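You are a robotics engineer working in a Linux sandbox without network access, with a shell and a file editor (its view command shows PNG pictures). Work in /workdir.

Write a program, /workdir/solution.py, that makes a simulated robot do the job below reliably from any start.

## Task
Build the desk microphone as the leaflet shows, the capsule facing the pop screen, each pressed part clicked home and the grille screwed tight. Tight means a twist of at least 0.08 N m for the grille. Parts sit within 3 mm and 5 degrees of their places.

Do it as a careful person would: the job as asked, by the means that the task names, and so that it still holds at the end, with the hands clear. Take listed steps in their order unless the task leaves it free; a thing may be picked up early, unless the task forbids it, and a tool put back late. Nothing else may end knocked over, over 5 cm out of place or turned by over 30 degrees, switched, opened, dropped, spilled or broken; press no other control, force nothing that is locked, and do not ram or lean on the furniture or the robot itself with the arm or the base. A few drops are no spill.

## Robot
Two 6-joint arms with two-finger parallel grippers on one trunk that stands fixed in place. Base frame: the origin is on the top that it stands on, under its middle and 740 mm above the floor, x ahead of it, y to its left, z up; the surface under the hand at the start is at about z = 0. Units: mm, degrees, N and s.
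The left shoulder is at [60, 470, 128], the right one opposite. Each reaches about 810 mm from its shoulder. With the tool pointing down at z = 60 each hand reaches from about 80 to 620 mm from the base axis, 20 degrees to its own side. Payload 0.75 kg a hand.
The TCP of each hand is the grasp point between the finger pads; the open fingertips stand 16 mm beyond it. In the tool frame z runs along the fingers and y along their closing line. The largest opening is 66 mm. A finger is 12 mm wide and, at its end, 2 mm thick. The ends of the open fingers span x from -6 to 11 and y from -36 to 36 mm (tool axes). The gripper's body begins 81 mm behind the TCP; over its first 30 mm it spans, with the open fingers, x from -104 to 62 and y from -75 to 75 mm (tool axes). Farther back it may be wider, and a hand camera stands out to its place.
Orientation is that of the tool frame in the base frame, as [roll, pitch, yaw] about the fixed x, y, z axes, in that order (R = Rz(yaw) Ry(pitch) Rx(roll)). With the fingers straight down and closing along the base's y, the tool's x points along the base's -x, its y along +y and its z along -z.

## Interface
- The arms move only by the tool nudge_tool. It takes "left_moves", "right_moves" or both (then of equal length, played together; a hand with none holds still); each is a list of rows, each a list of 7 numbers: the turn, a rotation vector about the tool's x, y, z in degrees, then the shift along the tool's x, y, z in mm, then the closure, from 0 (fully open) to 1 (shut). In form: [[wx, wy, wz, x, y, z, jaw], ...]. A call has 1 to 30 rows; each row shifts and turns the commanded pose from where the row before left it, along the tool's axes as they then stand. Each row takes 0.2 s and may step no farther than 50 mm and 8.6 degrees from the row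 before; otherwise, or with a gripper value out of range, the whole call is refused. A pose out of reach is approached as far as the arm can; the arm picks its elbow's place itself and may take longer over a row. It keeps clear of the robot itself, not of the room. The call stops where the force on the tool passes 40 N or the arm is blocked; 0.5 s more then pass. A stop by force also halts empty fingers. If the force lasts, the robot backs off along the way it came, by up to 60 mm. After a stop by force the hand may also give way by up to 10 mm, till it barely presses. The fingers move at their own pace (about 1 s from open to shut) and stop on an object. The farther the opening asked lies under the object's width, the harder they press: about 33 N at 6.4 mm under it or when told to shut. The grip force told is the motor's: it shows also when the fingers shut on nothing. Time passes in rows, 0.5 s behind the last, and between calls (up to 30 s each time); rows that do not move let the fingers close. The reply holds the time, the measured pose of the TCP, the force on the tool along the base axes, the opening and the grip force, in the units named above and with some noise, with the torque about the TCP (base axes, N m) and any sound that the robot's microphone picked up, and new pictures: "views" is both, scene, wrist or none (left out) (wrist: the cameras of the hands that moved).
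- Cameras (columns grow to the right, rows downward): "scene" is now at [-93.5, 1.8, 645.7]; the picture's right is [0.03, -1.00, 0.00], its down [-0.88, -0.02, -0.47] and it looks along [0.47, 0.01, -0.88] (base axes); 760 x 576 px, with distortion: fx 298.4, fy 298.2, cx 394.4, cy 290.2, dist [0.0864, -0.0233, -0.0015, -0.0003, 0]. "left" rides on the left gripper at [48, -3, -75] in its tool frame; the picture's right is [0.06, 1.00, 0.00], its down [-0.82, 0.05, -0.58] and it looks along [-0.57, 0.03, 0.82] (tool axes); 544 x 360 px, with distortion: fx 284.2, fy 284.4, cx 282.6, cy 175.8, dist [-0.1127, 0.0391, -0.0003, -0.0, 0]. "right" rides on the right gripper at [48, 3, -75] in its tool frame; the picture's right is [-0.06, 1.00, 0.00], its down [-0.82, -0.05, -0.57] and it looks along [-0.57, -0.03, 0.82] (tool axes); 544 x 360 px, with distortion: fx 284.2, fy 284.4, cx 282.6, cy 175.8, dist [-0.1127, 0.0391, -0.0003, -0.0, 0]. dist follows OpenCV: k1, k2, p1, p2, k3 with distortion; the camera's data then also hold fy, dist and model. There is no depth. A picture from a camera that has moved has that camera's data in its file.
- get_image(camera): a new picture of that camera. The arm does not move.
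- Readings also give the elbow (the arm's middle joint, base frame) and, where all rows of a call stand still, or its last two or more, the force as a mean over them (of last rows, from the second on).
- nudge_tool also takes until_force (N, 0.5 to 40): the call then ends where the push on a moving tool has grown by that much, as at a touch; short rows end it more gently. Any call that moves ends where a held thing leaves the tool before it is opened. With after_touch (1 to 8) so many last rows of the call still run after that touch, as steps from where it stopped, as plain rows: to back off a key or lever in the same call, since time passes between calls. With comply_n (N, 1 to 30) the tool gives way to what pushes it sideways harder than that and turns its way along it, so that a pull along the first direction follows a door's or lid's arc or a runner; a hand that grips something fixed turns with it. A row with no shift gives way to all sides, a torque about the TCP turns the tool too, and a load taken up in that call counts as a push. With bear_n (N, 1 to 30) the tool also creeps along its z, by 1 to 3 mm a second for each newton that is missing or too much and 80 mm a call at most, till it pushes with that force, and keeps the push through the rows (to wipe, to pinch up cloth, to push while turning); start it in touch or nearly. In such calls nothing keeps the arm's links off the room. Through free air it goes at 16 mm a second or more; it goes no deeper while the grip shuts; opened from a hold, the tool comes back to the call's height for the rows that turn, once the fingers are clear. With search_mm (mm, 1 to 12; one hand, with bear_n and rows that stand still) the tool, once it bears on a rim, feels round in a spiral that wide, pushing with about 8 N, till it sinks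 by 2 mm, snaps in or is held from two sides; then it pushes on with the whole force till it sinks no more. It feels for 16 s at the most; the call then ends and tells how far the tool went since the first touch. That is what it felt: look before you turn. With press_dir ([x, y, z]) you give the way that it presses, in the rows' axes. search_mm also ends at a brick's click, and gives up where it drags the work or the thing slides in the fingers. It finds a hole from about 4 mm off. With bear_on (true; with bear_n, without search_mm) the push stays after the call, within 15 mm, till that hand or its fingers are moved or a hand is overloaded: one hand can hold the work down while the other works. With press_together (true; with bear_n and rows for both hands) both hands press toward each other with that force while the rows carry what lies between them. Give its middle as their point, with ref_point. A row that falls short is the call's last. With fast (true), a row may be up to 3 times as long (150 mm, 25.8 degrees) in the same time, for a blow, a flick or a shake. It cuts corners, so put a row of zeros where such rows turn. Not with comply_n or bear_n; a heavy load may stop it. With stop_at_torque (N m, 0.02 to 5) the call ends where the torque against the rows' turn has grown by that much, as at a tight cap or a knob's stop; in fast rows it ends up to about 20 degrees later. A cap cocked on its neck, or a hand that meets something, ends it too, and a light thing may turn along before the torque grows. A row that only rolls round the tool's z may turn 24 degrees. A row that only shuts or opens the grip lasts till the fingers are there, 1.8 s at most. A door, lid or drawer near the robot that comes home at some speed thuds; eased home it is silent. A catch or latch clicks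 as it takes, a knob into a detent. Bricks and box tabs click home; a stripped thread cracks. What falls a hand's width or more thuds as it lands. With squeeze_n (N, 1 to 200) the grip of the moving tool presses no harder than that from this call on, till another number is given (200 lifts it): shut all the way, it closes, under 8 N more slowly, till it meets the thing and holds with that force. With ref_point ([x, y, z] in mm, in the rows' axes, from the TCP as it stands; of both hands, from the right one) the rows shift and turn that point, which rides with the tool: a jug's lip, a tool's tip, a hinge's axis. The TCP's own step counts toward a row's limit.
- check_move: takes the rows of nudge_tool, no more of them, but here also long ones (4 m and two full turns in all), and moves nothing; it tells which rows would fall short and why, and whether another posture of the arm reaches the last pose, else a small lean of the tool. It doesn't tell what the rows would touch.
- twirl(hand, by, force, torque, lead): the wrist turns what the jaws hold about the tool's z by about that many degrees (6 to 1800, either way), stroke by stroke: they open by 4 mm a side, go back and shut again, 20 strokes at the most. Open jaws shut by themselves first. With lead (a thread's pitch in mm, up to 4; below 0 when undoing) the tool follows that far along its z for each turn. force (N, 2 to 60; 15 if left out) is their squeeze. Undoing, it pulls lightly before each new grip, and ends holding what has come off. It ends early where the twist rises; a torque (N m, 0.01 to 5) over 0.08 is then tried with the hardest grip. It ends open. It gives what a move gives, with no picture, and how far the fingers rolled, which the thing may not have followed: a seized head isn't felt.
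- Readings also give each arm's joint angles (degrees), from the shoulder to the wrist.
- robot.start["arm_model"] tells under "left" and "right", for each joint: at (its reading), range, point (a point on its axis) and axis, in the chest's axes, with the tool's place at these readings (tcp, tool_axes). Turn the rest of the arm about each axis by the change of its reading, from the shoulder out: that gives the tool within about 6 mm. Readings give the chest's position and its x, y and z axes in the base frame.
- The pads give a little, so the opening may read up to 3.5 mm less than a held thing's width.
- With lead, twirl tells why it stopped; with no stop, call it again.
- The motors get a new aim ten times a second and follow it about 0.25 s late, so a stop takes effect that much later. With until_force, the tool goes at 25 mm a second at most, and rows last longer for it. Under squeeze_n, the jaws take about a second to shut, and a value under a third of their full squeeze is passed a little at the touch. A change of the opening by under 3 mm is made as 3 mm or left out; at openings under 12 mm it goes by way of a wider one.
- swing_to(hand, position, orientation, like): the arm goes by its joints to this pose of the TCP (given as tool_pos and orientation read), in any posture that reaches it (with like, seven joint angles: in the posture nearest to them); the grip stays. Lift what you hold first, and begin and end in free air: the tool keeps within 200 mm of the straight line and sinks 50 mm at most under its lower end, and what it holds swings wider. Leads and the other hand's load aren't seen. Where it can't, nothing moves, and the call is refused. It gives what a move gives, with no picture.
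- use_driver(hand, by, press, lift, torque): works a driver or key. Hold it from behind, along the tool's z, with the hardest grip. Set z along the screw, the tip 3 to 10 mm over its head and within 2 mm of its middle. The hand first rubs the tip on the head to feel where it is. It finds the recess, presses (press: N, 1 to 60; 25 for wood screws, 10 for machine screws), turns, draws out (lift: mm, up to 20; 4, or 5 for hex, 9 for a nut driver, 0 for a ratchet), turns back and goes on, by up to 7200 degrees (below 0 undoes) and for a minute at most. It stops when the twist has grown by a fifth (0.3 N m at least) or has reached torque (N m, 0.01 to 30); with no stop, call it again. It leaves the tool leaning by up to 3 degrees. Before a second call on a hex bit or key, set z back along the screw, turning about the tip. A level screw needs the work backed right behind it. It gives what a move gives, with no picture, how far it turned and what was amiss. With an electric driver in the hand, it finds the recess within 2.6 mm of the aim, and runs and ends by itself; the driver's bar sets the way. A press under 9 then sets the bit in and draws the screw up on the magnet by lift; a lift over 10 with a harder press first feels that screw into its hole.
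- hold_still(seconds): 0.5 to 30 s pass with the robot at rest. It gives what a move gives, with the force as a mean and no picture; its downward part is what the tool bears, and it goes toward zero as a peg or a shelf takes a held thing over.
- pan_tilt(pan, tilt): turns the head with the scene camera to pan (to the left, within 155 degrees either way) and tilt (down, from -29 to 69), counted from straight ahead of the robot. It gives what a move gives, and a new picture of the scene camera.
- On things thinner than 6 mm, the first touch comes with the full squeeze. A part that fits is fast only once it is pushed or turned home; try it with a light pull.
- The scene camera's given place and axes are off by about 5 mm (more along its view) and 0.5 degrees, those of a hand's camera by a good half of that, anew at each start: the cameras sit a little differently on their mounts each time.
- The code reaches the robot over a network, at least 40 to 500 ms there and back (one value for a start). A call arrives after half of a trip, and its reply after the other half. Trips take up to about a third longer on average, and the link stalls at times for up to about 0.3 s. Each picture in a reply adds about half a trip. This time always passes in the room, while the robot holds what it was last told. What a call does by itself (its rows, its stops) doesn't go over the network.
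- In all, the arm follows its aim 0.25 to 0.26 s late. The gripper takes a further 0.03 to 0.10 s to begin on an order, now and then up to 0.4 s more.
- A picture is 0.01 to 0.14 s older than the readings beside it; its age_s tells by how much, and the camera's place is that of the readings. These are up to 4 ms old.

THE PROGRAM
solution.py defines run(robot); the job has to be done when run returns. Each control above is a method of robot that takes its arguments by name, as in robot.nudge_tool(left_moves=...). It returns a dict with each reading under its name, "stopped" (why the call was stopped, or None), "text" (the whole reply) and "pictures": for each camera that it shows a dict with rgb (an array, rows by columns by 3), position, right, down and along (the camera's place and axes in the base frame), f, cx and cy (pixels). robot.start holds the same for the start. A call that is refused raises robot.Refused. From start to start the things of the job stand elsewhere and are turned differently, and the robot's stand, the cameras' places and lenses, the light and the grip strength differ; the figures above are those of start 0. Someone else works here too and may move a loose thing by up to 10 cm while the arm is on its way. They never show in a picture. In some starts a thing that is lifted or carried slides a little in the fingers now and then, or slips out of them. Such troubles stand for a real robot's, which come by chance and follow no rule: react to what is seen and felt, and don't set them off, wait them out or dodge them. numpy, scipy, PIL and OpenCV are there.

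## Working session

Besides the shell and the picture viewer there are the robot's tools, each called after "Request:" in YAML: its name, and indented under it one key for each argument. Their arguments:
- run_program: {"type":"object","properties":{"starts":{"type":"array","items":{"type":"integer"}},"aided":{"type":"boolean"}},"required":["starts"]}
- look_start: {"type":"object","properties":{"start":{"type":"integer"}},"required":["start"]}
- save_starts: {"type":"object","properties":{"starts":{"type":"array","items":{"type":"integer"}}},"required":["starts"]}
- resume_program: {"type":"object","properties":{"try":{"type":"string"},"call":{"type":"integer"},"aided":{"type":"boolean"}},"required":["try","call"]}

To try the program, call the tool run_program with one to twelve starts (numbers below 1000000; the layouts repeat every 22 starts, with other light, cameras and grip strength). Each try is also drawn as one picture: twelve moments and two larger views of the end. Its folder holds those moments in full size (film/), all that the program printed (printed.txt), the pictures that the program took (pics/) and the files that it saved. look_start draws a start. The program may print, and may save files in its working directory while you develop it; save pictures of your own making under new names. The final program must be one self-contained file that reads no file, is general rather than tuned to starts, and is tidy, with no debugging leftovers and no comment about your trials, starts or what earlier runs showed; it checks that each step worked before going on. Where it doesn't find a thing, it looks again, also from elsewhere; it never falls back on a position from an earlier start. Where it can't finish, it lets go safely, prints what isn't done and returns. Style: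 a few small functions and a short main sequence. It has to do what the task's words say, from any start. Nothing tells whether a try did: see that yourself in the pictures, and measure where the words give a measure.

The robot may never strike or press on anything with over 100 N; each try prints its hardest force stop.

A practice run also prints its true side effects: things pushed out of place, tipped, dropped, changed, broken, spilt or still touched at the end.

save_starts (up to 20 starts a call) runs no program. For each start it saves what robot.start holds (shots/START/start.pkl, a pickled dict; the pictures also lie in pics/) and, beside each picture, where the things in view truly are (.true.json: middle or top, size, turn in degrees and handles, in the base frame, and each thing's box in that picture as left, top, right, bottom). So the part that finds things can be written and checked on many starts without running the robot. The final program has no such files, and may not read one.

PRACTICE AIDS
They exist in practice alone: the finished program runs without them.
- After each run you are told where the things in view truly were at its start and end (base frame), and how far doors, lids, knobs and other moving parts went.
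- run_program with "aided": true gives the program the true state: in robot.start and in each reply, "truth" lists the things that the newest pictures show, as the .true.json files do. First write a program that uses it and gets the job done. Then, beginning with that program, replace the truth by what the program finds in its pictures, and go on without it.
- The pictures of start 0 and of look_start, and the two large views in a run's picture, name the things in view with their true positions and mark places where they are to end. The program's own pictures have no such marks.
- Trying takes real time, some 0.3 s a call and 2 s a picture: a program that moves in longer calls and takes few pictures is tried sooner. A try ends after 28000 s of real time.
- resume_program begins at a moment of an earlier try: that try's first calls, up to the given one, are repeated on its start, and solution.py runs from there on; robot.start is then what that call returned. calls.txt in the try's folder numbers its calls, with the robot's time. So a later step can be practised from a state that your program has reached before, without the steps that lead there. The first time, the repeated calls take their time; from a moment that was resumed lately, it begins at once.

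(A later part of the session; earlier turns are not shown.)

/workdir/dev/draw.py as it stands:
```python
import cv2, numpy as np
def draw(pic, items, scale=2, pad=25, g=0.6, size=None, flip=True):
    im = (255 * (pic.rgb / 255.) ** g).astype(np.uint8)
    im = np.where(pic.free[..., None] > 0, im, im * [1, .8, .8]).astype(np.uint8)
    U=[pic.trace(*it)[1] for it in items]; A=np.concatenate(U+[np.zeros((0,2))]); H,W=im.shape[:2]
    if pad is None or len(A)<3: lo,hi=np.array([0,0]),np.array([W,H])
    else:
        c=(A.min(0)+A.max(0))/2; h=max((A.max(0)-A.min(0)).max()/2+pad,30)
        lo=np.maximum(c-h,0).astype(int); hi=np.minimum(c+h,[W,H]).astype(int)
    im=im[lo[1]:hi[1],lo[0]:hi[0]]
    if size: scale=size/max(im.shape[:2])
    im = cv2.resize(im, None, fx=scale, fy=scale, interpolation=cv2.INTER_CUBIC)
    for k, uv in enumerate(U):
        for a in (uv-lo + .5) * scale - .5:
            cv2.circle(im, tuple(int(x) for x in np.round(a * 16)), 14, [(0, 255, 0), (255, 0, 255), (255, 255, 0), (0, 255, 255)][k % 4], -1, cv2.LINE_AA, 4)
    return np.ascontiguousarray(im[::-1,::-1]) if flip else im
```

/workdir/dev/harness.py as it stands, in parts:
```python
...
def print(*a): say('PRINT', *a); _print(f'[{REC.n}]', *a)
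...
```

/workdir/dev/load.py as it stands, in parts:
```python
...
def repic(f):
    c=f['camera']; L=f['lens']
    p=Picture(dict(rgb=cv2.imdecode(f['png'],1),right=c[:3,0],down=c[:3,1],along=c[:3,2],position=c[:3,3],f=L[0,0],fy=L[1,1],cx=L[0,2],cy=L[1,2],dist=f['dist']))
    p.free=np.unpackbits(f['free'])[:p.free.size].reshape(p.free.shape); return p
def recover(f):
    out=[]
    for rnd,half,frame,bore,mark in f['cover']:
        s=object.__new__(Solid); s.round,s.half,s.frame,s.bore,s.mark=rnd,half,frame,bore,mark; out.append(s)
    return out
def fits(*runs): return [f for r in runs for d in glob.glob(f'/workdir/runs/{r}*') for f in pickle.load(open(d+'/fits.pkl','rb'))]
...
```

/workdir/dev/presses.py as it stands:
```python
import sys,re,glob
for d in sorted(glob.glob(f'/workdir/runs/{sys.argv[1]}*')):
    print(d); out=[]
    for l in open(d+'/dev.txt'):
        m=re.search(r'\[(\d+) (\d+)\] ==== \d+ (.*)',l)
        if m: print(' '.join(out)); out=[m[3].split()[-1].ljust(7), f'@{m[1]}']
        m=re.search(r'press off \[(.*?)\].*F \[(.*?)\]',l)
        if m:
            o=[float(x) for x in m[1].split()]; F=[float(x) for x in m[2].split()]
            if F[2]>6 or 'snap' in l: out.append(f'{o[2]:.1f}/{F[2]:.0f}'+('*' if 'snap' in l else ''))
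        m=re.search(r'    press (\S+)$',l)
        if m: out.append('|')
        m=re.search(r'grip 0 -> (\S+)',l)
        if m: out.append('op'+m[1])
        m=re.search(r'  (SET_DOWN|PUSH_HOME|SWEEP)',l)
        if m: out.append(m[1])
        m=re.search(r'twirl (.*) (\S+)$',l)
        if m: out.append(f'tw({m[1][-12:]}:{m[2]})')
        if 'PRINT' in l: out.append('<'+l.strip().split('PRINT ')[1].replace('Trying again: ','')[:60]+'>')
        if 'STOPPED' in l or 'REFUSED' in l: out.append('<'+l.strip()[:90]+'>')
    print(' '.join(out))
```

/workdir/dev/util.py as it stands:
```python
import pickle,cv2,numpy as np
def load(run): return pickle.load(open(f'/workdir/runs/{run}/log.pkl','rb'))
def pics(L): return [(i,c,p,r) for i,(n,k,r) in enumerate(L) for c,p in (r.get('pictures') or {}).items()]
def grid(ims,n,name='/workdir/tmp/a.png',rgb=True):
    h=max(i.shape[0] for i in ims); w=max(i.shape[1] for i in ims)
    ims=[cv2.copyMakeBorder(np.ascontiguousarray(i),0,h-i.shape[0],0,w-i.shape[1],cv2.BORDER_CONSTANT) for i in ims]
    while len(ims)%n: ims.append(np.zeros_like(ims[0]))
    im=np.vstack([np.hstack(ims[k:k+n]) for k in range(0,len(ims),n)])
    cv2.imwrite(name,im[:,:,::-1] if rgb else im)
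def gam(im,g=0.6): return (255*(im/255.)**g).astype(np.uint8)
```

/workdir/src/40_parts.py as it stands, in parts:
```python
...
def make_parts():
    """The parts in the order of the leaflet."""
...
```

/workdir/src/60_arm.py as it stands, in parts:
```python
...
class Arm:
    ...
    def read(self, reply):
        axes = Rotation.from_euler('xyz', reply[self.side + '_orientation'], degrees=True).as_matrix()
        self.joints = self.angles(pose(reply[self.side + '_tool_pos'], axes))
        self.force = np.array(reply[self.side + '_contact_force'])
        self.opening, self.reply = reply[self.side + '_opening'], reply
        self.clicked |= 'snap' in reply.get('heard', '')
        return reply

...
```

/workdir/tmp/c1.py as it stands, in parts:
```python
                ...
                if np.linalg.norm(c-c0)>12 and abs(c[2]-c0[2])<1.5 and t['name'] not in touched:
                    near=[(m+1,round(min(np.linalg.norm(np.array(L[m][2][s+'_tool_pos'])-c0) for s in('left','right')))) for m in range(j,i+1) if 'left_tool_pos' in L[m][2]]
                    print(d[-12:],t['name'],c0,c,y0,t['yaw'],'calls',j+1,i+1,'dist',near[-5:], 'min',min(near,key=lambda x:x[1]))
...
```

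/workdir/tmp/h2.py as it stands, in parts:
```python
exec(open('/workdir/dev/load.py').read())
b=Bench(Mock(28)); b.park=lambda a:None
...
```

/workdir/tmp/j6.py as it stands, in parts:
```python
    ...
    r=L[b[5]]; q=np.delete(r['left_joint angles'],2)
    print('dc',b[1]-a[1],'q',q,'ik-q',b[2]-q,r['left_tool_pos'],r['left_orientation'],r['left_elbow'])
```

Request:
run_program:
  starts: [14,15,16,17,18,20,21,26,28,29,34,35]
  aided: true

```text
start 14: the program ran to its end; ended at 1193 s after 622 calls; force stops 0; side effects: none; picture: runs/024_start14/film.png
truly, at the start (base frame, mm): microphone foot middle [181.0, 30.0, 37.0], turned -5.0 degrees; stem tube middle [47.0, -214.0, 15.0], turned -55.0 degrees; rubber damper middle [318.0, 54.0, 6.0], turned -116.0 degrees; brass band middle [38.0, 198.0, 5.0], turned -3.0 degrees; body sleeve middle [273.0, 189.0, 32.0], turned -122.0 degrees; gain knob middle [112.0, -273.0, 9.0], turned 6.0 degrees; bottom cup middle [227.0, 376.0, 13.0], turned 130.0 degrees; circuit board middle [263.0, -174.0, 37.0], turned -107.0 degrees; capsule deck middle [10.0, -122.0, 12.0], turned -37.0 degrees; capsule middle [354.0, -199.0, 6.0], turned 100.0 degrees; grille middle [-19.0, -297.0, 25.0], turned -30.0 degrees; pop screen middle [232.0, -274.0, 109.0], turned -107.0 degrees; microphone leaflet middle [507.0, 28.0, 133.0], turned -88.0 degrees; parts rack middle [247.0, -226.0, 10.0], turned -107.0 degrees
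truly, at the end (base frame, mm): microphone foot middle [182.0, 29.0, 37.0], turned -6.0 degrees; stem tube middle [217.0, 26.0, 33.0], turned -76.0 degrees; brass band middle [217.0, 26.0, 73.0], turned 18.0 degrees; body sleeve middle [216.0, 26.0, 110.0], turned -126.0 degrees; gain knob middle [166.0, -1.0, 29.0], turned 17.0 degrees; bottom cup middle [216.0, 26.0, 73.0], turned 174.0 degrees; circuit board middle [216.0, 26.0, 109.0], turned 175.0 degrees; capsule deck middle [216.0, 26.0, 147.0], turned -3.0 degrees; capsule middle [323.0, -102.0, 14.0], turned 42.0 degrees; grille middle [-19.0, -297.0, 25.0], turned -30.0 degrees; pop screen middle [231.0, -276.0, 109.0], turned -107.0 degrees; parts rack middle [246.0, -228.0, 10.0], turned -107.0 degrees
[467] Trying again: the capsule slipped out of the fingers.
[489] Trying again: the capsule is not where it was.
[509] Trying again: the capsule is not where it was.
[525] Trying again: the capsule is not where it seemed to be.
[542] Trying again: the capsule is not where it was.
[563] Trying again: the capsule is not where it was.
[583] Trying again: the capsule is not where it was.
[598] Trying again: the capsule is not where it seemed to be.
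[620] Trying again: the capsule is not where it was.
[620] Stopped: the capsule could not be fitted. Not fitted: capsule, grille, pop screen
calls 622 time 1193.3 cpu 365

start 15: the program ran to its end; ended at 1304 s after 657 calls; force stops 0; side effects: none; picture: runs/024_start15/film.png
truly, at the start (base frame, mm): microphone foot middle [212.0, 1.0, 37.0], turned -95.0 degrees; stem tube middle [38.0, -91.0, 15.0], turned -23.0 degrees; rubber damper middle [312.0, 157.0, 6.0], turned -166.0 degrees; brass band middle [36.0, 256.0, 5.0], turned -18.0 degrees; body sleeve middle [322.0, -34.0, 32.0], turned -17.0 degrees; gain knob middle [44.0, -148.0, 9.0], turned -9.0 degrees; bottom cup middle [119.0, 233.0, 13.0], turned 24.0 degrees; circuit board middle [257.0, -211.0, 37.0], turned -88.0 degrees; capsule deck middle [371.0, -292.0, 12.0], turned -84.0 degrees; capsule middle [140.0, -142.0, 6.0], turned 170.0 degrees; grille middle [11.0, -217.0, 25.0], turned 4.0 degrees; pop screen middle [260.0, -315.0, 109.0], turned -88.0 degrees; parts rack middle [258.0, -265.0, 10.0], turned -88.0 degrees
truly, at the end (base frame, mm): microphone foot middle [215.0, -1.0, 37.0], turned -97.0 degrees; stem tube middle [210.0, -36.0, 33.0], turned -44.0 degrees; brass band middle [210.0, -36.0, 73.0], turned 23.0 degrees; body sleeve middle [210.0, -36.0, 110.0], turned -15.0 degrees; gain knob middle [184.0, 15.0, 29.0], turned -19.0 degrees; bottom cup middle [210.0, -36.0, 73.0], turned 83.0 degrees; circuit board middle [210.0, -36.0, 109.0], turned -96.0 degrees; capsule deck middle [210.0, -36.0, 147.0], turned -97.0 degrees; capsule middle [210.0, -36.0, 174.0], turned -97.0 degrees; grille middle [210.0, -36.0, 184.0], turned 179.0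 degrees; pop screen middle [222.0, 59.0, 122.0], turned -98.0 degrees; parts rack middle [257.0, -266.0, 10.0], turned -89.0 degrees
calls 657 time 1303.7 cpu 163

start 16: the program ran to its end; ended at 1380 s after 688 calls; force stops 0; side effects: none; picture: runs/024_start16/film.png
truly, at the start (base frame, mm): microphone foot middle [186.0, -6.0, 37.0], turned -86.0 degrees; stem tube middle [285.0, -54.0, 15.0], turned -61.0 degrees; rubber damper middle [300.0, 18.0, 6.0], turned 67.0 degrees; brass band middle [199.0, 183.0, 5.0], turned -73.0 degrees; body sleeve middle [123.0, 141.0, 32.0], turned -94.0 degrees; gain knob middle [286.0, -132.0, 9.0], turned -128.0 degrees; bottom cup middle [186.0, 360.0, 13.0], turned -123.0 degrees; circuit board middle [289.0, -197.0, 37.0], turned -106.0 degrees; capsule deck middle [387.0, -403.0, 12.0], turned 37.0 degrees; capsule middle [0.0, -165.0, 6.0], turned 97.0 degrees; grille middle [107.0, -289.0, 25.0], turned -96.0 degrees; pop screen middle [260.0, -298.0, 109.0], turned -106.0 degrees; parts rack middle [274.0, -250.0, 10.0], turned -106.0 degrees
truly, at the end (base frame, mm): microphone foot middle [190.0, -9.0, 37.0], turned -90.0 degrees; stem tube middle [190.0, -43.0, 33.0], turned -34.0 degrees; brass band middle [190.0, -43.0, 73.0], turned -133.0 degrees; body sleeve middle [190.0, -44.0, 110.0], turned -97.0 degrees; gain knob middle [158.0, 3.0, 29.0], turned -116.0 degrees; circuit board middle [190.0, -44.0, 109.0], turned -90.0 degrees; capsule deck middle [190.0, -44.0, 147.0], turned 91.0 degrees; capsule middle [190.0, -44.0, 174.0], turned -90.0 degrees; grille middle [190.0, -44.0, 184.0], turned -71.0 degrees; pop screen middle [189.0, 51.0, 122.0], turned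 -89.0 degrees; parts rack middle [273.0, -252.0, 10.0], turned -106.0 degrees
[488] Trying again: the capsule is not where it was.
calls 688 time 1379.7 cpu 214

start 17: the program ran to its end; ended at 1425 s after 697 calls; force stops 0; side effects: none; picture: runs/024_start17/film.png
truly, at the start (base frame, mm): microphone foot middle [219.0, 0.0, 37.0], turned 88.0 degrees; stem tube middle [421.0, 275.0, 15.0], turned 80.0 degrees; rubber damper middle [93.0, 163.0, 6.0], turned 114.0 degrees; brass band middle [202.0, 365.0, 5.0], turned -3.0 degrees; body sleeve middle [242.0, 194.0, 32.0], turned -29.0 degrees; gain knob middle [-17.0, -228.0, 9.0], turned 101.0 degrees; bottom cup middle [287.0, 371.0, 13.0], turned -137.0 degrees; circuit board middle [270.0, -148.0, 37.0], turned -67.0 degrees; capsule deck middle [41.0, -136.0, 12.0], turned 90.0 degrees; capsule middle [33.0, -291.0, 6.0], turned -33.0 degrees; grille middle [166.0, -242.0, 25.0], turned -22.0 degrees; pop screen middle [310.0, -245.0, 109.0], turned -67.0 degrees; parts rack middle [291.0, -199.0, 10.0], turned -67.0 degrees; microphone leaflet middle [482.0, -36.0, 133.0], turned -92.0 degrees
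truly, at the end (base frame, mm): microphone foot middle [221.0, 3.0, 37.0], turned 89.0 degrees; stem tube middle [221.0, 37.0, 33.0], turned 31.0 degrees; brass band middle [222.0, 37.0, 73.0], turned -36.0 degrees; body sleeve middle [221.0, 37.0, 110.0], turned -41.0 degrees; gain knob middle [253.0, -10.0, 29.0], turned 70.0 degrees; capsule deck middle [221.0, 38.0, 147.0], turned 89.0 degrees; grille middle [221.0, 38.0, 184.0], turned 4.0 degrees; pop screen middle [220.0, -57.0, 122.0], turned -91.0 degrees; parts rack middle [290.0, -201.0, 10.0], turned -67.0 degrees
[488] Trying again: the fingers missed the capsule.
calls 697 time 1425.1 cpu 190

start 18: the program ran to its end; ended at 1393 s after 812 calls; force stops 0; side effects: none; picture: runs/024_start18/film.png
truly, at the start (base frame, mm): microphone foot middle [165.0, -23.0, 37.0], turned -85.0 degrees; stem tube middle [43.0, -100.0, 15.0], turned 119.0 degrees; rubber damper middle [16.0, 198.0, 6.0], turned -138.0 degrees; brass band middle [200.0, 125.0, 5.0], turned -9.0 degrees; body sleeve middle [110.0, 149.0, 32.0], turned -77.0 degrees; gain knob middle [306.0, -85.0, 9.0], turned 82.0 degrees; bottom cup middle [215.0, 261.0, 13.0], turned -130.0 degrees; circuit board middle [256.0, -182.0, 37.0], turned -106.0 degrees; capsule deck middle [102.0, -268.0, 12.0], turned 4.0 degrees; capsule middle [182.0, -406.0, 6.0], turned 128.0 degrees; grille middle [69.0, -176.0, 25.0], turned 10.0 degrees; pop screen middle [227.0, -283.0, 109.0], turned -106.0 degrees; microphone leaflet middle [488.0, 33.0, 133.0], turned -87.0 degrees; parts rack middle [240.0, -235.0, 10.0], turned -106.0 degrees
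truly, at the end (base frame, mm): microphone foot middle [169.0, -26.0, 37.0], turned -89.0 degrees; stem tube middle [170.0, -61.0, 33.0], turned 103.0 degrees; brass band middle [170.0, -61.0, 73.0], turned -96.0 degrees; body sleeve middle [170.0, -61.0, 110.0], turned -78.0 degrees; gain knob middle [137.0, -15.0, 29.0], turned 93.0 degrees; bottom cup middle [170.0, -61.0, 73.0], turned -88.0 degrees; capsule deck middle [170.0, -61.0, 147.0], turned -89.0 degrees; capsule middle [170.0, -61.0, 174.0], turned 91.0 degrees; grille middle [170.0, -61.0, 184.0], turned 169.0 degrees; pop screen middle [168.0, 34.0, 122.0], turned -90.0 degrees; parts rack middle [240.0, -236.0, 10.0], turned -106.0 degrees
[486] Trying again: the fingers missed the capsule.
[513] Trying again: the fingers missed the capsule.
[537] Trying again: the fingers missed the capsule.
[560] Trying again: the fingers missed the capsule.
[589] Trying again: the fingers missed the capsule.
calls 812 time 1393.0 cpu 236

start 20: the program ran to its end; ended at 834 s after 536 calls; force stops 0; side effects: none; picture: runs/024_start20/film.png
truly, at the start (base frame, mm): microphone foot middle [259.0, -45.0, 37.0], turned 90.0 degrees; stem tube middle [83.0, 33.0, 15.0], turned -85.0 degrees; rubber damper middle [81.0, 104.0, 6.0], turned -75.0 degrees; brass band middle [163.0, 212.0, 5.0], turned -168.0 degrees; body sleeve middle [57.0, 270.0, 32.0], turned -71.0 degrees; gain knob middle [73.0, -341.0, 9.0], turned -20.0 degrees; bottom cup middle [256.0, 127.0, 13.0], turned -122.0 degrees; circuit board middle [256.0, -192.0, 37.0], turned -74.0 degrees; capsule deck middle [164.0, -203.0, 12.0], turned -27.0 degrees; capsule middle [48.0, -258.0, 6.0], turned -112.0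 degrees; grille middle [55.0, -131.0, 25.0], turned 155.0 degrees; pop screen middle [285.0, -293.0, 109.0], turned -74.0 degrees; microphone leaflet middle [474.0, 87.0, 133.0], turned -95.0 degrees; parts rack middle [271.0, -245.0, 10.0], turned -74.0 degrees
truly, at the end (base frame, mm): microphone foot middle [258.0, -44.0, 37.0], turned 90.0 degrees; stem tube middle [258.0, -9.0, 33.0], turned -93.0 degrees; brass band middle [258.0, -9.0, 73.0], turned -163.0 degrees; body sleeve middle [258.0, -9.0, 110.0], turned -47.0 degrees; gain knob middle [290.0, -56.0, 29.0], turned -29.0 degrees; bottom cup middle [258.0, -9.0, 73.0], turned -90.0 degrees; circuit board middle [258.0, -9.0, 109.0], turned -91.0 degrees; capsule deck middle [258.0, -9.0, 147.0], turned -91.0 degrees; capsule middle [258.0, -9.0, 174.0], turned -90.0 degrees; grille middle [258.0, -9.0, 186.0], turned 102.0 degrees; pop screen middle [285.0, -293.0, 109.0], turned -74.0 degrees; microphone leaflet middle [474.0, 87.0, 133.0], turned -95.0 degrees; parts rack middle [271.0, -245.0, 10.0], turned -74.0 degrees
[536] Trying again: the right arm does not reach far enough.
[536] Trying again: the right arm finds no clear way.
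[536] Trying again: the right arm finds no clear way.
[536] Trying again: the right arm finds no clear way.
[536] Trying again: the right arm finds no clear way.
[536] Trying again: the right arm finds no clear way.
[536] Trying again: the right arm finds no clear way.
[536] Trying again: the right arm finds no clear way.
[536] Trying again: the right arm finds no clear way.
[536] Stopped: the grille could not be fitted. Not fitted: grille, pop screen
[536] The hands are not clear: the right arm finds no clear way.
calls 536 time 834.1 cpu 183

start 21: the program ran to its end; ended at 1186 s after 634 calls; force stops 0; side effects: none; picture: runs/024_start21/film.png
truly, at the start (base frame, mm): microphone foot middle [119.0, -36.0, 37.0], turned 86.0 degrees; stem tube middle [14.0, 166.0, 15.0], turned -118.0 degrees; rubber damper middle [165.0, 275.0, 6.0], turned -167.0 degrees; brass band middle [252.0, -10.0, 5.0], turned 105.0 degrees; body sleeve middle [6.0, 240.0, 32.0], turned 95.0 degrees; gain knob middle [288.0, -111.0, 9.0], turned 18.0 degrees; bottom cup middle [177.0, 183.0, 13.0], turned -97.0 degrees; circuit board middle [194.0, -221.0, 37.0], turned -124.0 degrees; capsule deck middle [-39.0, -104.0, 12.0], turned -35.0 degrees; capsule middle [230.0, -99.0, 6.0], turned 29.0 degrees; grille middle [26.0, -269.0, 25.0], turned 87.0 degrees; pop screen middle [136.0, -308.0, 109.0], turned -124.0 degrees; microphone leaflet middle [431.0, 81.0, 133.0], turned -86.0 degrees; parts rack middle [164.0, -267.0, 10.0], turned -124.0 degrees
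truly, at the end (base frame, mm): microphone foot middle [119.0, -36.0, 37.0], turned 86.0 degrees; brass band middle [122.0, -2.0, 73.0], turned 88.0 degrees; body sleeve middle [122.0, -2.0, 110.0], turned 130.0 degrees; gain knob middle [151.0, -50.0, 29.0], turned -3.0 degrees; capsule deck middle [122.0, -1.0, 147.0], turned -93.0 degrees; grille middle [122.0, -1.0, 184.0], turned 14.0 degrees; pop screen middle [115.0, -96.0, 122.0], turned 86.0 degrees; parts rack middle [163.0, -268.0, 10.0], turned -124.0 degrees
calls 634 time 1186.3 cpu 169

start 26: the program ran to its end; ended at 1518 s after 920 calls; force stops 0; side effects: desk screen is still touched; picture: runs/024_start26/film.png
truly, at the start (base frame, mm): microphone foot middle [106.0, 122.0, 37.0], turned -1.0 degrees; stem tube middle [221.0, 268.0, 15.0], turned -178.0 degrees; rubber damper middle [304.0, 300.0, 6.0], turned 95.0 degrees; brass band middle [25.0, 248.0, 5.0], turned 110.0 degrees; body sleeve middle [289.0, 134.0, 32.0], turned 129.0 degrees; gain knob middle [-10.0, -103.0, 9.0], turned 162.0 degrees; bottom cup middle [312.0, 53.0, 13.0], turned -164.0 degrees; circuit board middle [210.0, -264.0, 37.0], turned -104.0 degrees; capsule deck middle [63.0, -89.0, 12.0], turned 71.0 degrees; capsule middle [37.0, -266.0, 6.0], turned 54.0 degrees; grille middle [248.0, -173.0, 25.0], turned 105.0 degrees; pop screen middle [185.0, -366.0, 109.0], turned -104.0 degrees; parts rack middle [197.0, -317.0, 10.0], turned -104.0 degrees; microphone leaflet middle [481.0, 64.0, 133.0], turned -91.0 degrees
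truly, at the end (base frame, mm): microphone foot middle [107.0, 124.0, 37.0], turned 1.0 degrees; brass band middle [142.0, 125.0, 73.0], turned 138.0 degrees; body sleeve middle [141.0, 124.0, 110.0], turned 160.0 degrees; gain knob middle [95.0, 92.0, 29.0], turned -154.0 degrees; capsule deck middle [142.0, 124.0, 147.0], turned 1.0 degrees; grille middle [142.0, 124.0, 184.0], turned -178.0 degrees; pop screen middle [344.0, -467.0, 305.0], turned 25.0 degrees; parts rack middle [234.0, -500.0, 10.0], turned 76.0 degrees
[892] Trying again: the pop screen does not go onto its seat.
[899] Trying again: no hand can take the pop screen further.
[902] Trying again: no hand can take the pop screen further.
[905] Trying again: no hand can take the pop screen further.
[908] Trying again: no hand can take the pop screen further.
[911] Trying again: no hand can take the pop screen further.
[914] Trying again: no hand can take the pop screen further.
[917] Trying again: no hand can take the pop screen further.
[920] Trying again: no hand can take the pop screen further.
[920] Stopped: the pop screen could not be fitted. Not fitted: pop screen
[920] The hands are not clear: no hand can take the pop screen further.
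calls 920 time 1517.3 cpu 263

start 28: the program ran to its end; ended at 830 s after 444 calls; force stops 0; side effects: none; picture: runs/024_start28/film.png
truly, at the start (base frame, mm): microphone foot middle [157.0, 103.0, 37.0], turned -166.0 degrees; stem tube middle [132.0, -22.0, 15.0], turned -78.0 degrees; rubber damper middle [213.0, -271.0, 6.0], turned -122.0 degrees; brass band middle [207.0, -110.0, 5.0], turned 173.0 degrees; body sleeve middle [-38.0, -116.0, 32.0], turned -166.0 degrees; gain knob middle [282.0, 287.0, 9.0], turned -132.0 degrees; bottom cup middle [333.0, -145.0, 13.0], turned 169.0 degrees; circuit board middle [-3.0, 188.0, 37.0], turned 98.0 degrees; capsule deck middle [-7.0, 105.0, 12.0], turned -89.0 degrees; capsule middle [256.0, 408.0, 6.0], turned 20.0 degrees; grille middle [163.0, 327.0, 25.0], turned -178.0 degrees; pop screen middle [-17.0, 292.0, 109.0], turned 98.0 degrees; parts rack middle [-11.0, 242.0, 10.0], turned 98.0 degrees
truly, at the end (base frame, mm): microphone foot middle [157.0, 103.0, 37.0], turned -166.0 degrees; stem tube middle [123.0, 95.0, 33.0], turned -68.0 degrees; brass band middle [207.0, -110.0, 5.0], turned 173.0 degrees; body sleeve middle [-38.0, -116.0, 32.0], turned -166.0 degrees; gain knob middle [161.0, 137.0, 29.0], turned -168.0 degrees; bottom cup middle [123.0, 94.0, 73.0], turned -165.0 degrees; circuit board middle [123.0, 95.0, 92.0], turned 14.0 degrees; capsule deck middle [-7.0, 105.0, 12.0], turned -89.0 degrees; capsule middle [256.0, 408.0, 6.0], turned 20.0 degrees; grille middle [163.0, 327.0, 25.0], turned -178.0 degrees; pop screen middle [-17.0, 293.0, 109.0], turned 98.0 degrees
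[316] Trying again: the circuit board does not click.
[331] Trying again: no hand can take the circuit board further.
[357] Trying again: the circuit board does not click.
[373] Trying again: the circuit board is not where it was.
[388] Trying again: no hand can take the circuit board further.
[400] Trying again: no hand can take the circuit board further.
[427] Trying again: the circuit board does not click.
[442] Trying again: the circuit board is not where it seemed to be.
[442] Stopped: the circuit board could not be fitted. Not fitted: circuit board, brass band, body sleeve, capsule deck, capsule, grille, pop screen
calls 444 time 830.1 cpu 242

start 29: the program ran to its end; ended at 1540 s after 729 calls; force stops 0; side effects: none; picture: runs/024_start29/film.png
truly, at the start (base frame, mm): microphone foot middle [154.0, -7.0, 37.0], turned 77.0 degrees; stem tube middle [178.0, 152.0, 15.0], turned -5.0 degrees; rubber damper middle [336.0, 63.0, 6.0], turned -43.0 degrees; brass band middle [175.0, 291.0, 5.0], turned -104.0 degrees; body sleeve middle [300.0, 216.0, 32.0], turned -3.0 degrees; gain knob middle [262.0, 26.0, 9.0], turned 156.0 degrees; bottom cup middle [27.0, 165.0, 13.0], turned -30.0 degrees; circuit board middle [261.0, -187.0, 37.0], turned -91.0 degrees; capsule deck middle [163.0, -162.0, 12.0], turned 51.0 degrees; capsule middle [78.0, -305.0, 6.0], turned -169.0 degrees; grille middle [-24.0, -105.0, 25.0], turned 66.0 degrees; pop screen middle [258.0, -292.0, 109.0], turned -91.0 degrees; microphone leaflet middle [495.0, 11.0, 133.0], turned -88.0 degrees; parts rack middle [259.0, -242.0, 10.0], turned -91.0 degrees
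truly, at the end (base frame, mm): microphone foot middle [153.0, -6.0, 37.0], turned 76.0 degrees; brass band middle [163.0, 28.0, 73.0], turned -119.0 degrees; body sleeve middle [162.0, 27.0, 110.0], turned -38.0 degrees; gain knob middle [182.0, -26.0, 29.0], turned 138.0 degrees; capsule deck middle [162.0, 27.0, 147.0], turned 76.0 degrees; grille middle [162.0, 27.0, 184.0], turned -28.0 degrees; pop screen middle [139.0, -65.0, 122.0], turned -104.0 degrees; parts rack middle [259.0, -242.0, 10.0], turned -91.0 degrees
[501] Trying again: the capsule is not where it was.
[515] Trying again: the capsule is not where it was.
[531] Trying again: the capsule is not where it was.
[545] Trying again: the capsule is not where it was.
[559] Trying again: the capsule is not where it was.
calls 729 time 1539.4 cpu 216

start 34: the program ran to its end; ended at 1009 s after 601 calls; force stops 0; side effects: none; picture: runs/024_start34/film.png
truly, at the start (base frame, mm): microphone foot middle [175.0, 66.0, 37.0], turned -171.0 degrees; stem tube middle [302.0, 33.0, 15.0], turned -107.0 degrees; rubber damper middle [338.0, 253.0, 6.0], turned 21.0 degrees; brass band middle [198.0, 182.0, 5.0], turned -88.0 degrees; body sleeve middle [180.0, 318.0, 32.0], turned -3.0 degrees; gain knob middle [257.0, -52.0, 9.0], turned -81.0 degrees; bottom cup middle [291.0, 341.0, 13.0], turned -96.0 degrees; circuit board middle [202.0, -151.0, 37.0], turned -83.0 degrees; capsule deck middle [58.0, -269.0, 12.0], turned -27.0 degrees; capsule middle [321.0, -61.0, 6.0], turned 176.0 degrees; grille middle [17.0, -178.0, 25.0], turned -107.0 degrees; pop screen middle [215.0, -256.0, 109.0], turned -83.0 degrees; microphone leaflet middle [508.0, 155.0, 133.0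], turned -90.0 degrees; parts rack middle [209.0, -206.0, 10.0], turned -83.0 degrees
truly, at the end (base frame, mm): microphone foot middle [175.0, 66.0, 37.0], turned -171.0 degrees; brass band middle [141.0, 60.0, 73.0], turned -104.0 degrees; body sleeve middle [141.0, 60.0, 110.0], turned -37.0 degrees; gain knob middle [182.0, 99.0, 29.0], turned -98.0 degrees; capsule deck middle [141.0, 60.0, 147.0], turned 10.0 degrees; grille middle [141.0, 60.0, 184.0], turned -16.0 degrees; pop screen middle [234.0, 76.0, 122.0], turned -171.0 degrees; parts rack middle [209.0, -208.0, 10.0], turned -83.0 degrees; microphone leaflet middle [508.0, 155.0, 133.0], turned -90.0 degrees
calls 601 time 1009.2 cpu 162

start 35: the program ran to its end; ended at 1340 s after 656 calls; force stops 0; side effects: none; picture: runs/024_start35/film.png
truly, at the start (base frame, mm): microphone foot middle [172.0, 7.0, 37.0], turned -29.0 degrees; stem tube middle [88.0, -160.0, 15.0], turned 16.0 degrees; rubber damper middle [149.0, 342.0, 6.0], turned 71.0 degrees; brass band middle [21.0, 179.0, 5.0], turned -28.0 degrees; body sleeve middle [325.0, 25.0, 32.0], turned 172.0 degrees; gain knob middle [324.0, -235.0, 9.0], turned -163.0 degrees; bottom cup middle [141.0, 190.0, 13.0], turned -86.0 degrees; circuit board middle [247.0, -148.0, 37.0], turned -96.0 degrees; capsule deck middle [27.0, -268.0, 12.0], turned 152.0 degrees; capsule middle [345.0, -118.0, 6.0], turned -84.0 degrees; grille middle [377.0, -319.0, 25.0], turned -146.0 degrees; pop screen middle [236.0, -253.0, 109.0], turned -96.0 degrees; microphone leaflet middle [493.0, -41.0, 133.0], turned -88.0 degrees; parts rack middle [241.0, -203.0, 10.0], turned -96.0 degrees
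truly, at the end (base frame, mm): microphone foot middle [172.0, 7.0, 37.0], turned -29.0 degrees; stem tube middle [203.0, -10.0, 33.0], turned 2.0 degrees; brass band middle [203.0, -11.0, 73.0], turned 1.0 degrees; body sleeve middle [202.0, -11.0, 110.0], turned 161.0 degrees; gain knob middle [146.0, -15.0, 29.0], turned -179.0 degrees; bottom cup middle [202.0, -10.0, 73.0], turned -29.0 degrees; capsule deck middle [202.0, -10.0, 147.0], turned 150.0 degrees; capsule middle [202.0, -10.0, 174.0], turned -29.0 degrees; grille middle [202.0, -10.0, 184.0], turned -32.0 degrees; pop screen middle [119.0, 36.0, 122.0], turned -29.0 degrees; parts rack middle [240.0, -204.0, 10.0], turned -96.0 degrees
[376] Trying again: the capsule deck is not where it was.
calls 656 time 1340.1 cpu 182
```

```bash
cd /workdir; python3 dev/presses.py 024 | grep -v "^$" | grep "runs\|^board\|^capsule\|^screen" | sed 's/ <the/ </g; s/Trying again: //g' | cut -c1-330
```

```text
/workdir/runs/024_start14
board   @236 op24.8 | 2.2/6 2.0/9 1.9/12 1.9/10 1.8/16 1.7/19 0.8/22*
capsule @446 op30.1 <[467 712]    STOPPED stopped in row 6 (right hand): the held thing left the tool; the comm> < capsule slipped out of the fingers.> < capsule is not where it was.> < capsule is not where it was.> < capsule is not where it seemed to be.> < capsule is not where it was.> < capsule is not where it was.> < capsule
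/workdir/runs/024_start15
board   @243 op24.9 | 2.1/6 2.0/9 2.3/16 2.2/18 0.9/23*
capsule @472 op30.2 | 2.1/11 2.1/14 1.4/17 1.4/15 1.3/19 1.0/20 -0.7/26*
screen  @604 op5.9 | 0.2/8 0.1/12 -0.0/15 -0.8/19*
/workdir/runs/024_start16
board   @244 op24.8 | 6.6/9 1.7/10 1.6/13 1.5/17 1.5/17 0.2/19*
capsule @444 op30.2 SET_DOWN | 0.7/14 0.7/20 < capsule is not where it was.> op30.2 | 2.5/9 2.4/13 2.1/19 1.0/19*
screen  @616 op5.8 | 13.3/7 13.3/10 13.3/14 | 17.1/7 12.4/8 8.8/6 0.7/8 0.7/8 0.6/13 0.5/16 -0.6/24*
/workdir/runs/024_start17
board   @232 op24.8 | 0.9/10 0.8/13 0.8/12 0.7/16 0.6/18 -0.6/20*
capsule @463 op36.0 < fingers missed the capsule.> op30.3 SET_DOWN | -1.7/11 -1.7/14 -2.1/20 op30.3 | 1.9/7 1.9/12 1.7/17 1.8/20 -0.0/22*
screen  @647 op12.9 | 11.3/7 11.1/10 -0.1/7 -0.3/13 -0.3/13 -1.0/11*
/workdir/runs/024_start18
board   @241 op24.8 | 0.1/13 0.0/16 -0.0/17 -0.9/19*
capsule @459 op36.1 < fingers missed the capsule.> op35.9 < fingers missed the capsule.> op37.0 < fingers missed the capsule.> op35.6 <[557 851]    STOPPED stopped in row 1 (right hand): the held thing left the tool; the comm> < fingers missed the capsule.> op35.4 < fingers missed the capsule.> op30.1 SET_DOWN | 0.5/6 -0.5/13 op
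screen  @761 op5.5 | -0.3/8 -0.5/11 -1.7/17*
/workdir/runs/024_start20
board   @233 op24.9 | 1.7/11 1.5/18 0.5/20*
capsule @428 op30.4 | 1.9/7 1.8/11 1.7/15 1.5/20 0.5/21*
/workdir/runs/024_start21
board   @230 op25.0 | 7.7/13 7.7/16 | 0.3/12 0.3/12 0.3/13 0.2/16 -0.9/19*
capsule @448 op30.1 | 2.0/14 2.1/16 1.4/15*
screen  @582 op5.9 | 0.4/7 0.3/10 0.3/14 -0.6/22*
/workdir/runs/024_start26
board   @238 op10.8 | 6.4/10 6.4/11 6.4/12 | 9.8/10 9.7/13 9.7/10 3.2/11 3.1/11 3.0/13 | 9.2/9 3.4/7 3.0/14 | 9.7/13 9.7/12 9.7/13 | 10.7/7 10.7/14 | 10.7/7 10.7/9 10.7/9 10.7/18 | 10.1/9 10.2/12 10.1/14 | 2.9/10 2.0/14*
capsule @575 op30.0 SET_DOWN | -1.3/11 -1.3/16 op30.2 | 1.7/10 1.6/14 1.5/19 1.5/22 0.7/26*
screen  @737 op5.8 | 23.2/14 22.8/14 | 19.4/12 19.3/14 | 18.0/7 17.9/7 17.7/15 | 17.1/6 16.9/7 16.8/13 | 18.4/10 18.0/12 17.8/13 | 17.1/8 16.7/11 16.4/15 | 12.5/16 12.2/16 | 11.4/10 11.2/7 11.2/8 11.1/8 < pop screen does not go onto its seat.> <no hand can take the pop screen further.> <no hand can take the pop screen further.> 
/workdir/runs/024_start28
board   @250 op24.9 | PUSH_HOME op0.0 | < circuit board does not click.> <no hand can take the circuit board further.> PUSH_HOME op0.0 | < circuit board does not click.> < circuit board is not where it was.> <no hand can take the circuit board further.> <no hand can take the circuit board further.> PUSH_HOME op0.0 | < circuit bo
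/workdir/runs/024_start29
board   @232 op25.0 | 1.2/7 1.3/6 1.3/6 1.2/10 1.1/17 0.3/13*
capsule @455 op30.0 SET_DOWN | 1.0/7 0.3/15 < capsule is not where it was.> < capsule is not where it was.> < capsule is not where it was.> < capsule is not where it was.> < capsule is not where it was.> op30.0 | 1.1/8 0.9/11 0.8/17 -0.1/20*
screen  @679 op5.9 | 0.0/8 0.0/10 -0.1/14 -0.6/14*
/workdir/runs/024_start34
board   @220 op24.8 | 2.5/9 2.4/12 2.5/9 2.5/16 2.4/17 2.2/18 1.4/23*
capsule @423 op30.1 | 1.9/7 1.9/10 1.8/14 1.7/19 1.6/22 -0.3/22*
screen  @553 op5.9 | 0.7/7 0.6/9 0.1/17*
/workdir/runs/024_start35
board   @221 op24.8 | 1.0/9 0.8/16 0.7/19 0.1/17*
capsule @463 op30.2 | 2.5/8 2.4/14 2.4/17 2.4/21 1.5/24*
screen  @603 op5.5 | 0.5/10 0.5/11 -0.5/18*
```

```bash
cd /workdir; python3 dev/brief.py 024_start28 3 30 | tail -14; python3 dev/brief.py 024_start28 4 42
```

```text
fit68 chec cup 0.54 -0.1 0.0 -0.0 -0.0 -0.0 0.1
[216 394] slot -1.0 /0.54
[216 394] slot -0.5 /0.54
[216 394] slot -0.5
fit71 look foot 0.62 0.1 -0.1 -0.1 -0.1 -0.2 0.1
fit72 chec cup 0.54 0.0 -0.0 0.0 0.0 0.0 0.0
[219 398] slot 0.0 /0.55
[219 398] slot -0.5 /0.54
[219 398] slot -0.5
fit75 look foot 0.62 0.1 -0.1 -0.0 -0.1 -0.1 0.0
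[227 417] press 19.2 settled [-1.23 -0. 2.22][0.1 0.1 0.3]
      (0.1,0.2)16.0/0 (1.0,0.5)12.4/2 (1.1,0.2)7.3/1 (1.4,0.5)3.6/1 (1.4,0.4)2.3/2 (1.4,0.4)1.9/8 (1.2,0.2)1.8/11 (1.2,0.3)1.8/13 (1.2,0.3)1.7/19 (1.1,0.3)1.7/19 (1.1,0.2)1.6/17
[239 426] SOUND snap
      (0.9,-0.1)0.2/22*
[250 438] ==== 4 circuit board
[250 438] LOCATE circuit board
[253 445] INSPECT circuit board
[257 450] placed circuit board [ 2. 190. 6.] lean 0 miss 5
fit82 look board 0.56 0.0 -0.0 -0.5 0.1 -0.0 0.0
[259 450] plan 0.6 left w26 tip None tilt 0 0 [100. -4. 128. 1. 59. 15.] [ 78. 6. 100. 1. 77. 90.] to [130. 95. 135.]
[259 450] PICK circuit board
fit83 look board 0.66 0.0 0.0 -0.5 0.1 -0.0 -0.0
[267 462] grip 0 -> 24.9 26.8
fit84 chec board 0.55 0.1 -0.1 -0.2 0.3 -0.0 0.1 /0.58 /0.65
[269 464] FIT_ON circuit board
fit87 chec board 0.53 -0.0 0.1 0.0 -0.1 0.0 -0.0 /0.35 /0.48
fit90 look foot 0.50 -0.0 -0.1 -0.1 -0.3 0.5 0.2
fit91 chec board 0.56 0.0 -0.0 0.0 -0.0 0.0 -0.0 /0.33 /0.41
fit94 look foot 0.52 -0.0 -0.1 -0.0 0.1 -0.1 -0.1
[277 479] press 10.2 settled [ 0.21 -0.06 -0.79][ 0.1 -0. -0.2]
      (0.1,-0.1)8.1/0 (0.4,-0.4)5.7/1 (0.3,-0.1)3.9/2 (0.3,0.6)2.5/2 (0.8,0.2)1.6/2 (0.9,0.3)0.1/1 (0.7,0.9)-0.9/2 (1.1,0.6)-1.8/0 (1.0,0.3)-2.8/2 (1.0,0.8)-4.7/1
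fit95 chec board 0.51 0.0 0.0 0.0 -0.0 0.0 -0.0 /0.32 /0.50
fit98 look foot 0.55 -0.0 -0.1 -0.1 -0.0 -0.1 -0.1
fit99 look foot 0.55 -0.0 -0.1 -0.0 0.0 -0.1 0.1
fit100 look board 0.18 0.2 0.0 0.0 -0.8 0.2 0.0
[294 494] LOCATE circuit board
[297 500] seated True home False [0. 0. 0. 0.35 1.55 1. ]
[297 500] seated True home False [0. 0. 0. 0.35 1.55 1. ]
[297 500] PUSH_HOME circuit board
fit101 look foot 0.51 -0.0 -0.0 -0.0 -0.1 -0.3 0.1
fit102 look board 0.33 -0.0 -0.0 0.4 -14.8 -0.2 -0.0
[302 513] grip 0 -> 0.0 21.0
[308 525] press 4.5 settled [-0.57 -0.14 0.26][ 0.2 -0.1 -0. ]
      (-0.1,-0.5)2.3/2 (-0.2,-0.3)0.4/2 (-0.1,-0.1)-1.0/3 (-0.0,-0.7)-2.8/2 (-0.2,-0.6)-4.4/1
[316 532] PRINT Trying again: the circuit board does not click.
[316 532] LOCATE circuit board
[319 540] INSPECT circuit board
[331 565] placed circuit board [98. 35. 23.] lean 88 miss 44!!
fit103 look board 0.42 0.2 0.0 -0.0 0.0 0.1 -0.1
[331 565] PRINT Trying again: no hand can take the circuit board further.
[331 565] LOCATE circuit board
[334 580] doubt circuit board 0.11 miss 44!!
[334 580] seated True home False [0. 0. 0. 0.35 1.55 1. ]
[334 580] seated True home False [0. 0. 0. 0.35 1.55 1. ]
[334 580] PUSH_HOME circuit board
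fit104 look foot 0.50 0.0 -0.0 0.0 -0.1 0.3 0.2
```

```bash
cd /workdir; cat > tmp/v1.py <<'E'
exec(open('/workdir/dev/load.py').read())
F=fits('024_start28'); ims=[]
for k in (83,84,87,91,95,100,102,103):
    f=F[k]; p=repic(f); ims.append(draw(p,[(make_parts()[4].shape,f['out'][1],recover(f))],size=420,pad=45))
grid(ims,4)
L=pickle.load(open('runs/024_start28/calls.pkl','rb'))
for i,(n,k,r) in enumerate(L[:340]):
    for t in r.get('truth') or []:
        if t['name']=='circuit board' and i>255: print(i+1,t['centre'],t['yaw'],t['tilt'],end='; ')
E
python3 tmp/v1.py
```

```text
257 [-3.0, 188.0, 37.0] 98.0 0; 258 [-3.0, 188.0, 37.0] 98.0 0; 259 [-3.0, 188.0, 37.0] 98.0 0; 260 [-3.0, 188.0, 37.0] 98.0 0; 261 [-3.0, 188.0, 37.0] 98.0 0; 262 [-3.0, 188.0, 37.0] 98.0 0; 263 [-3.0, 188.0, 37.0] 98.0 0; 264 [-3.0, 188.0, 37.0] 98.0 0; 265 [-3.0, 188.0, 37.0] 98.0 0; 266 [-3.0, 188.0, 37.0] 98.0 0; 267 [-3.0, 188.0, 37.0] 98.0 0; 268 [-3.0, 188.0, 37.0] 98.0 0; 269 [-2.0, 190.0, 60.0] 98.0 0; 270 [-2.0, 190.0, 61.0] 98.0 0; 271 [112.0, 91.0, 147.0] -166.0 31; 272 [113.0, 90.0, 146.0] -165.0 31; 273 [115.0, 89.0, 142.0] -166.0 31; 274 [113.0, 92.0, 134.0] -166.0 31; 275 [113.0, 93.0, 134.0] -166.0 31; 276 [112.0, 92.0, 133.0] -166.0 30; 277 [113.0, 92.0, 132.0] -165.0 31; 278 [113.0, 92.0, 130.0] -165.0 31; 279 [113.0, 92.0, 127.0] -165.0 31; 280 [113.0, 92.0, 126.0] -166.0 31; 281 [113.0, 92.0, 124.0] -165.0 31; 282 [113.0, 92.0, 123.0] -166.0 31; 283 [113.0, 92.0, 122.0] -165.0 31; 284 [113.0, 93.0, 121.0] -166.0 31; 285 [114.0, 92.0, 120.0] -166.0 31; 286 [114.0, 92.0, 119.0] -165.0 31; 287 [114.0, 93.0, 117.0] -166.0 31; 288 [113.0, 93.0, 117.0] -166.0 31; 289 [113.0, 93.0, 117.0] -166.0 31; 290 [113.0, 93.0, 117.0] -166.0 31; 291 [123.0, 95.0, 92.0] 14.0 90; 292 [123.0,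 95.0, 92.0] 14.0 90; 293 [123.0, 95.0, 92.0] 14.0 90; 294 [123.0, 95.0, 92.0] 14.0 90; 295 [123.0, 95.0, 92.0] 14.0 90; 296 [123.0, 95.0, 92.0] 14.0 90; 297 [123.0, 95.0, 92.0] 14.0 90; 298 [123.0, 95.0, 92.0] 14.0 90; 299 [123.0, 95.0, 92.0] 14.0 90; 300 [123.0, 95.0, 92.0] 14.0 90; 301 [123.0, 95.0, 92.0] 14.0 90; 302 [123.0, 95.0, 92.0] 14.0 90; 303 [123.0, 95.0, 92.0] 14.0 90; 304 [123.0, 95.0, 92.0] 14.0 90; 305 [123.0, 95.0, 92.0] 14.0 90; 306 [123.0, 95.0, 92.0] 14.0 90; 307 [123.0, 95.0, 92.0] 14.0 90; 308 [123.0, 95.0, 92.0] 14.0 90; 309 [123.0, 95.0, 92.0] 14.0 90; 310 [123.0, 95.0, 92.0] 14.0 90; 311 [123.0, 95.0, 92.0] 14.0 90; 312 [123.0, 95.0, 92.0] 14.0 90; 313 [123.0, 95.0, 92.0] 14.0 90; 314 [123.0, 95.0, 92.0] 14.0 90; 315 [123.0, 95.0, 92.0] 14.0 90; 316 [123.0, 95.0, 92.0] 14.0 90; 317 [123.0, 95.0, 92.0] 14.0 90; 318 [123.0, 95.0, 92.0] 14.0 90; 319 [123.0, 95.0, 92.0] 14.0 90; 320 [123.0, 95.0, 92.0] 14.0 90; 321 [123.0, 95.0, 92.0] 14.0 90; 322 [123.0, 95.0, 92.0] 14.0 90; 323 [123.0, 95.0, 92.0] 14.0 90; 324 [123.0, 95.0, 92.0] 14.0 90; 325 [123.0, 95.0, 92.0] 14.0 90; 326 [123.0, 95.0, 92.0] 14.0 90; 327 [123.0, 95.0, 92.0] 14.0 90; 328 [123.0, 95.0, 92.0] 14.0 90; 329 [123.0, 95.0, 92.0] 14.0 90; 330 [123.0, 95.0, 92.0] 14.0 90; 331 [123.0, 95.0, 92.0] 14.0 90; 332 [123.0, 95.0, 92.0] 14.0 90; 333 [123.0, 95.0, 92.0] 14.0 90; 334 [123.0, 95.0, 92.0] 14.0 90; 335 [123.0, 95.0, 92.0] 14.0 90; 336 [123.0, 95.0, 92.0] 14.0 90; 337 [123.0, 95.0, 92.0] 14.0 90; 338 [123.0, 95.0, 92.0] 14.0 90; 339 [123.0, 95.0, 92.0] 14.0 90; 340 [123.0, 95.0, 92.0] 14.0 90; 
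```

View /workdir/tmp/a.png

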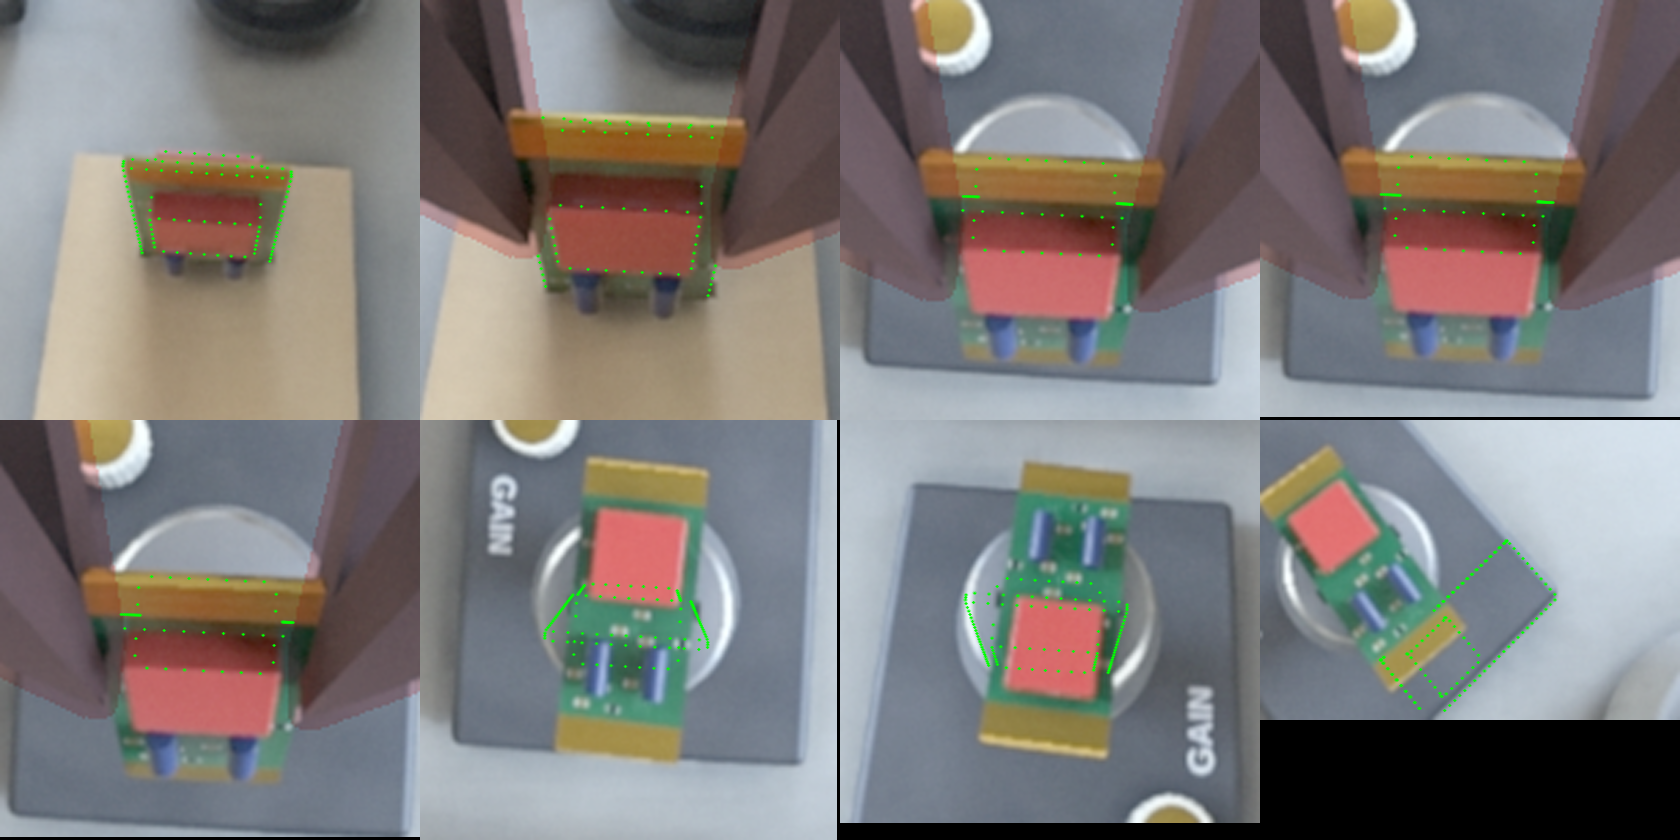

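```bash
cd /workdir; grep "fit8[4-9]" runs/024_start28/dev.txt | cut -c1-170; python3 - <<'E'
exec(open('/workdir/dev/load.py').read())
L=pickle.load(open('runs/024_start28/calls.pkl','rb'))
for i in (267,268,270,271): print(i+1,L[i][2]['left_orientation'],L[i][2]['left_tool_pos'],L[i][2]['left_opening'])
F=fits('024_start28'); ims=[]
for k in (84,85,86,87):
    f=F[k]; p=repic(f); ims.append(draw(p,[(make_parts()[4].shape,f['out'][1],recover(f))],size=None,scale=1,pad=None)[60:,130:420])
grid([cv2.resize(i,None,fx=1.4,fy=1.4) for i in ims],4)
E
```

```text
[268 462]   fit84 check_hold circuit board q=0.55 d [ 0.08 -0.13 -0.16  0.33 -0.    0.12] prior [1.  0.7 2.5 1.2 1.  0.7] 0.1s
[268 462]   fit85 check_hold circuit board q=0.58 d [ 0.1  -0.21 -0.21  0.56  0.02  0.42] prior [1.  5.  2.  5.1 0.9 3. ] 0.2s
[268 462]   fit86 check_hold circuit board q=0.65 d [ -0.01  30.79   0.12 -31.95   0.01  -0.46] prior [ 3.  20.   6.  18.4  2.5  8. ] 0.2s
[272 470]   fit87 check_hold circuit board q=0.53 d [-0.    0.05  0.01 -0.1   0.   -0.  ] prior [0.3 0.7 0.3 0.9 0.4 0.5] 0.1s
[272 470]   fit88 check_hold circuit board q=0.35 d [  0.52   8.41  -0.06 -14.43   0.59  -0.98] prior [1.3 5.  1.8 5.8 1.4 3. ] 0.2s
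[272 470]   fit89 check_hold circuit board q=0.48 d [ -0.72  11.36   0.47 -17.14  -0.75  -5.13] prior [ 4.  20.   5.4 21.4  4.1  8. ] 0.2s
268 [179.9, -3.1, 95.5] [10.1, 197.2, 64.0] 24.9
269 [179.9, -3.5, 95.1] [10.2, 199.8, 86.9] 24.9
271 [179.2, -33.7, -169.0] [132.6, 104.5, 171.8] 24.9
272 [179.3, -33.6, -168.7] [133.3, 103.2, 170.5] 24.9
```

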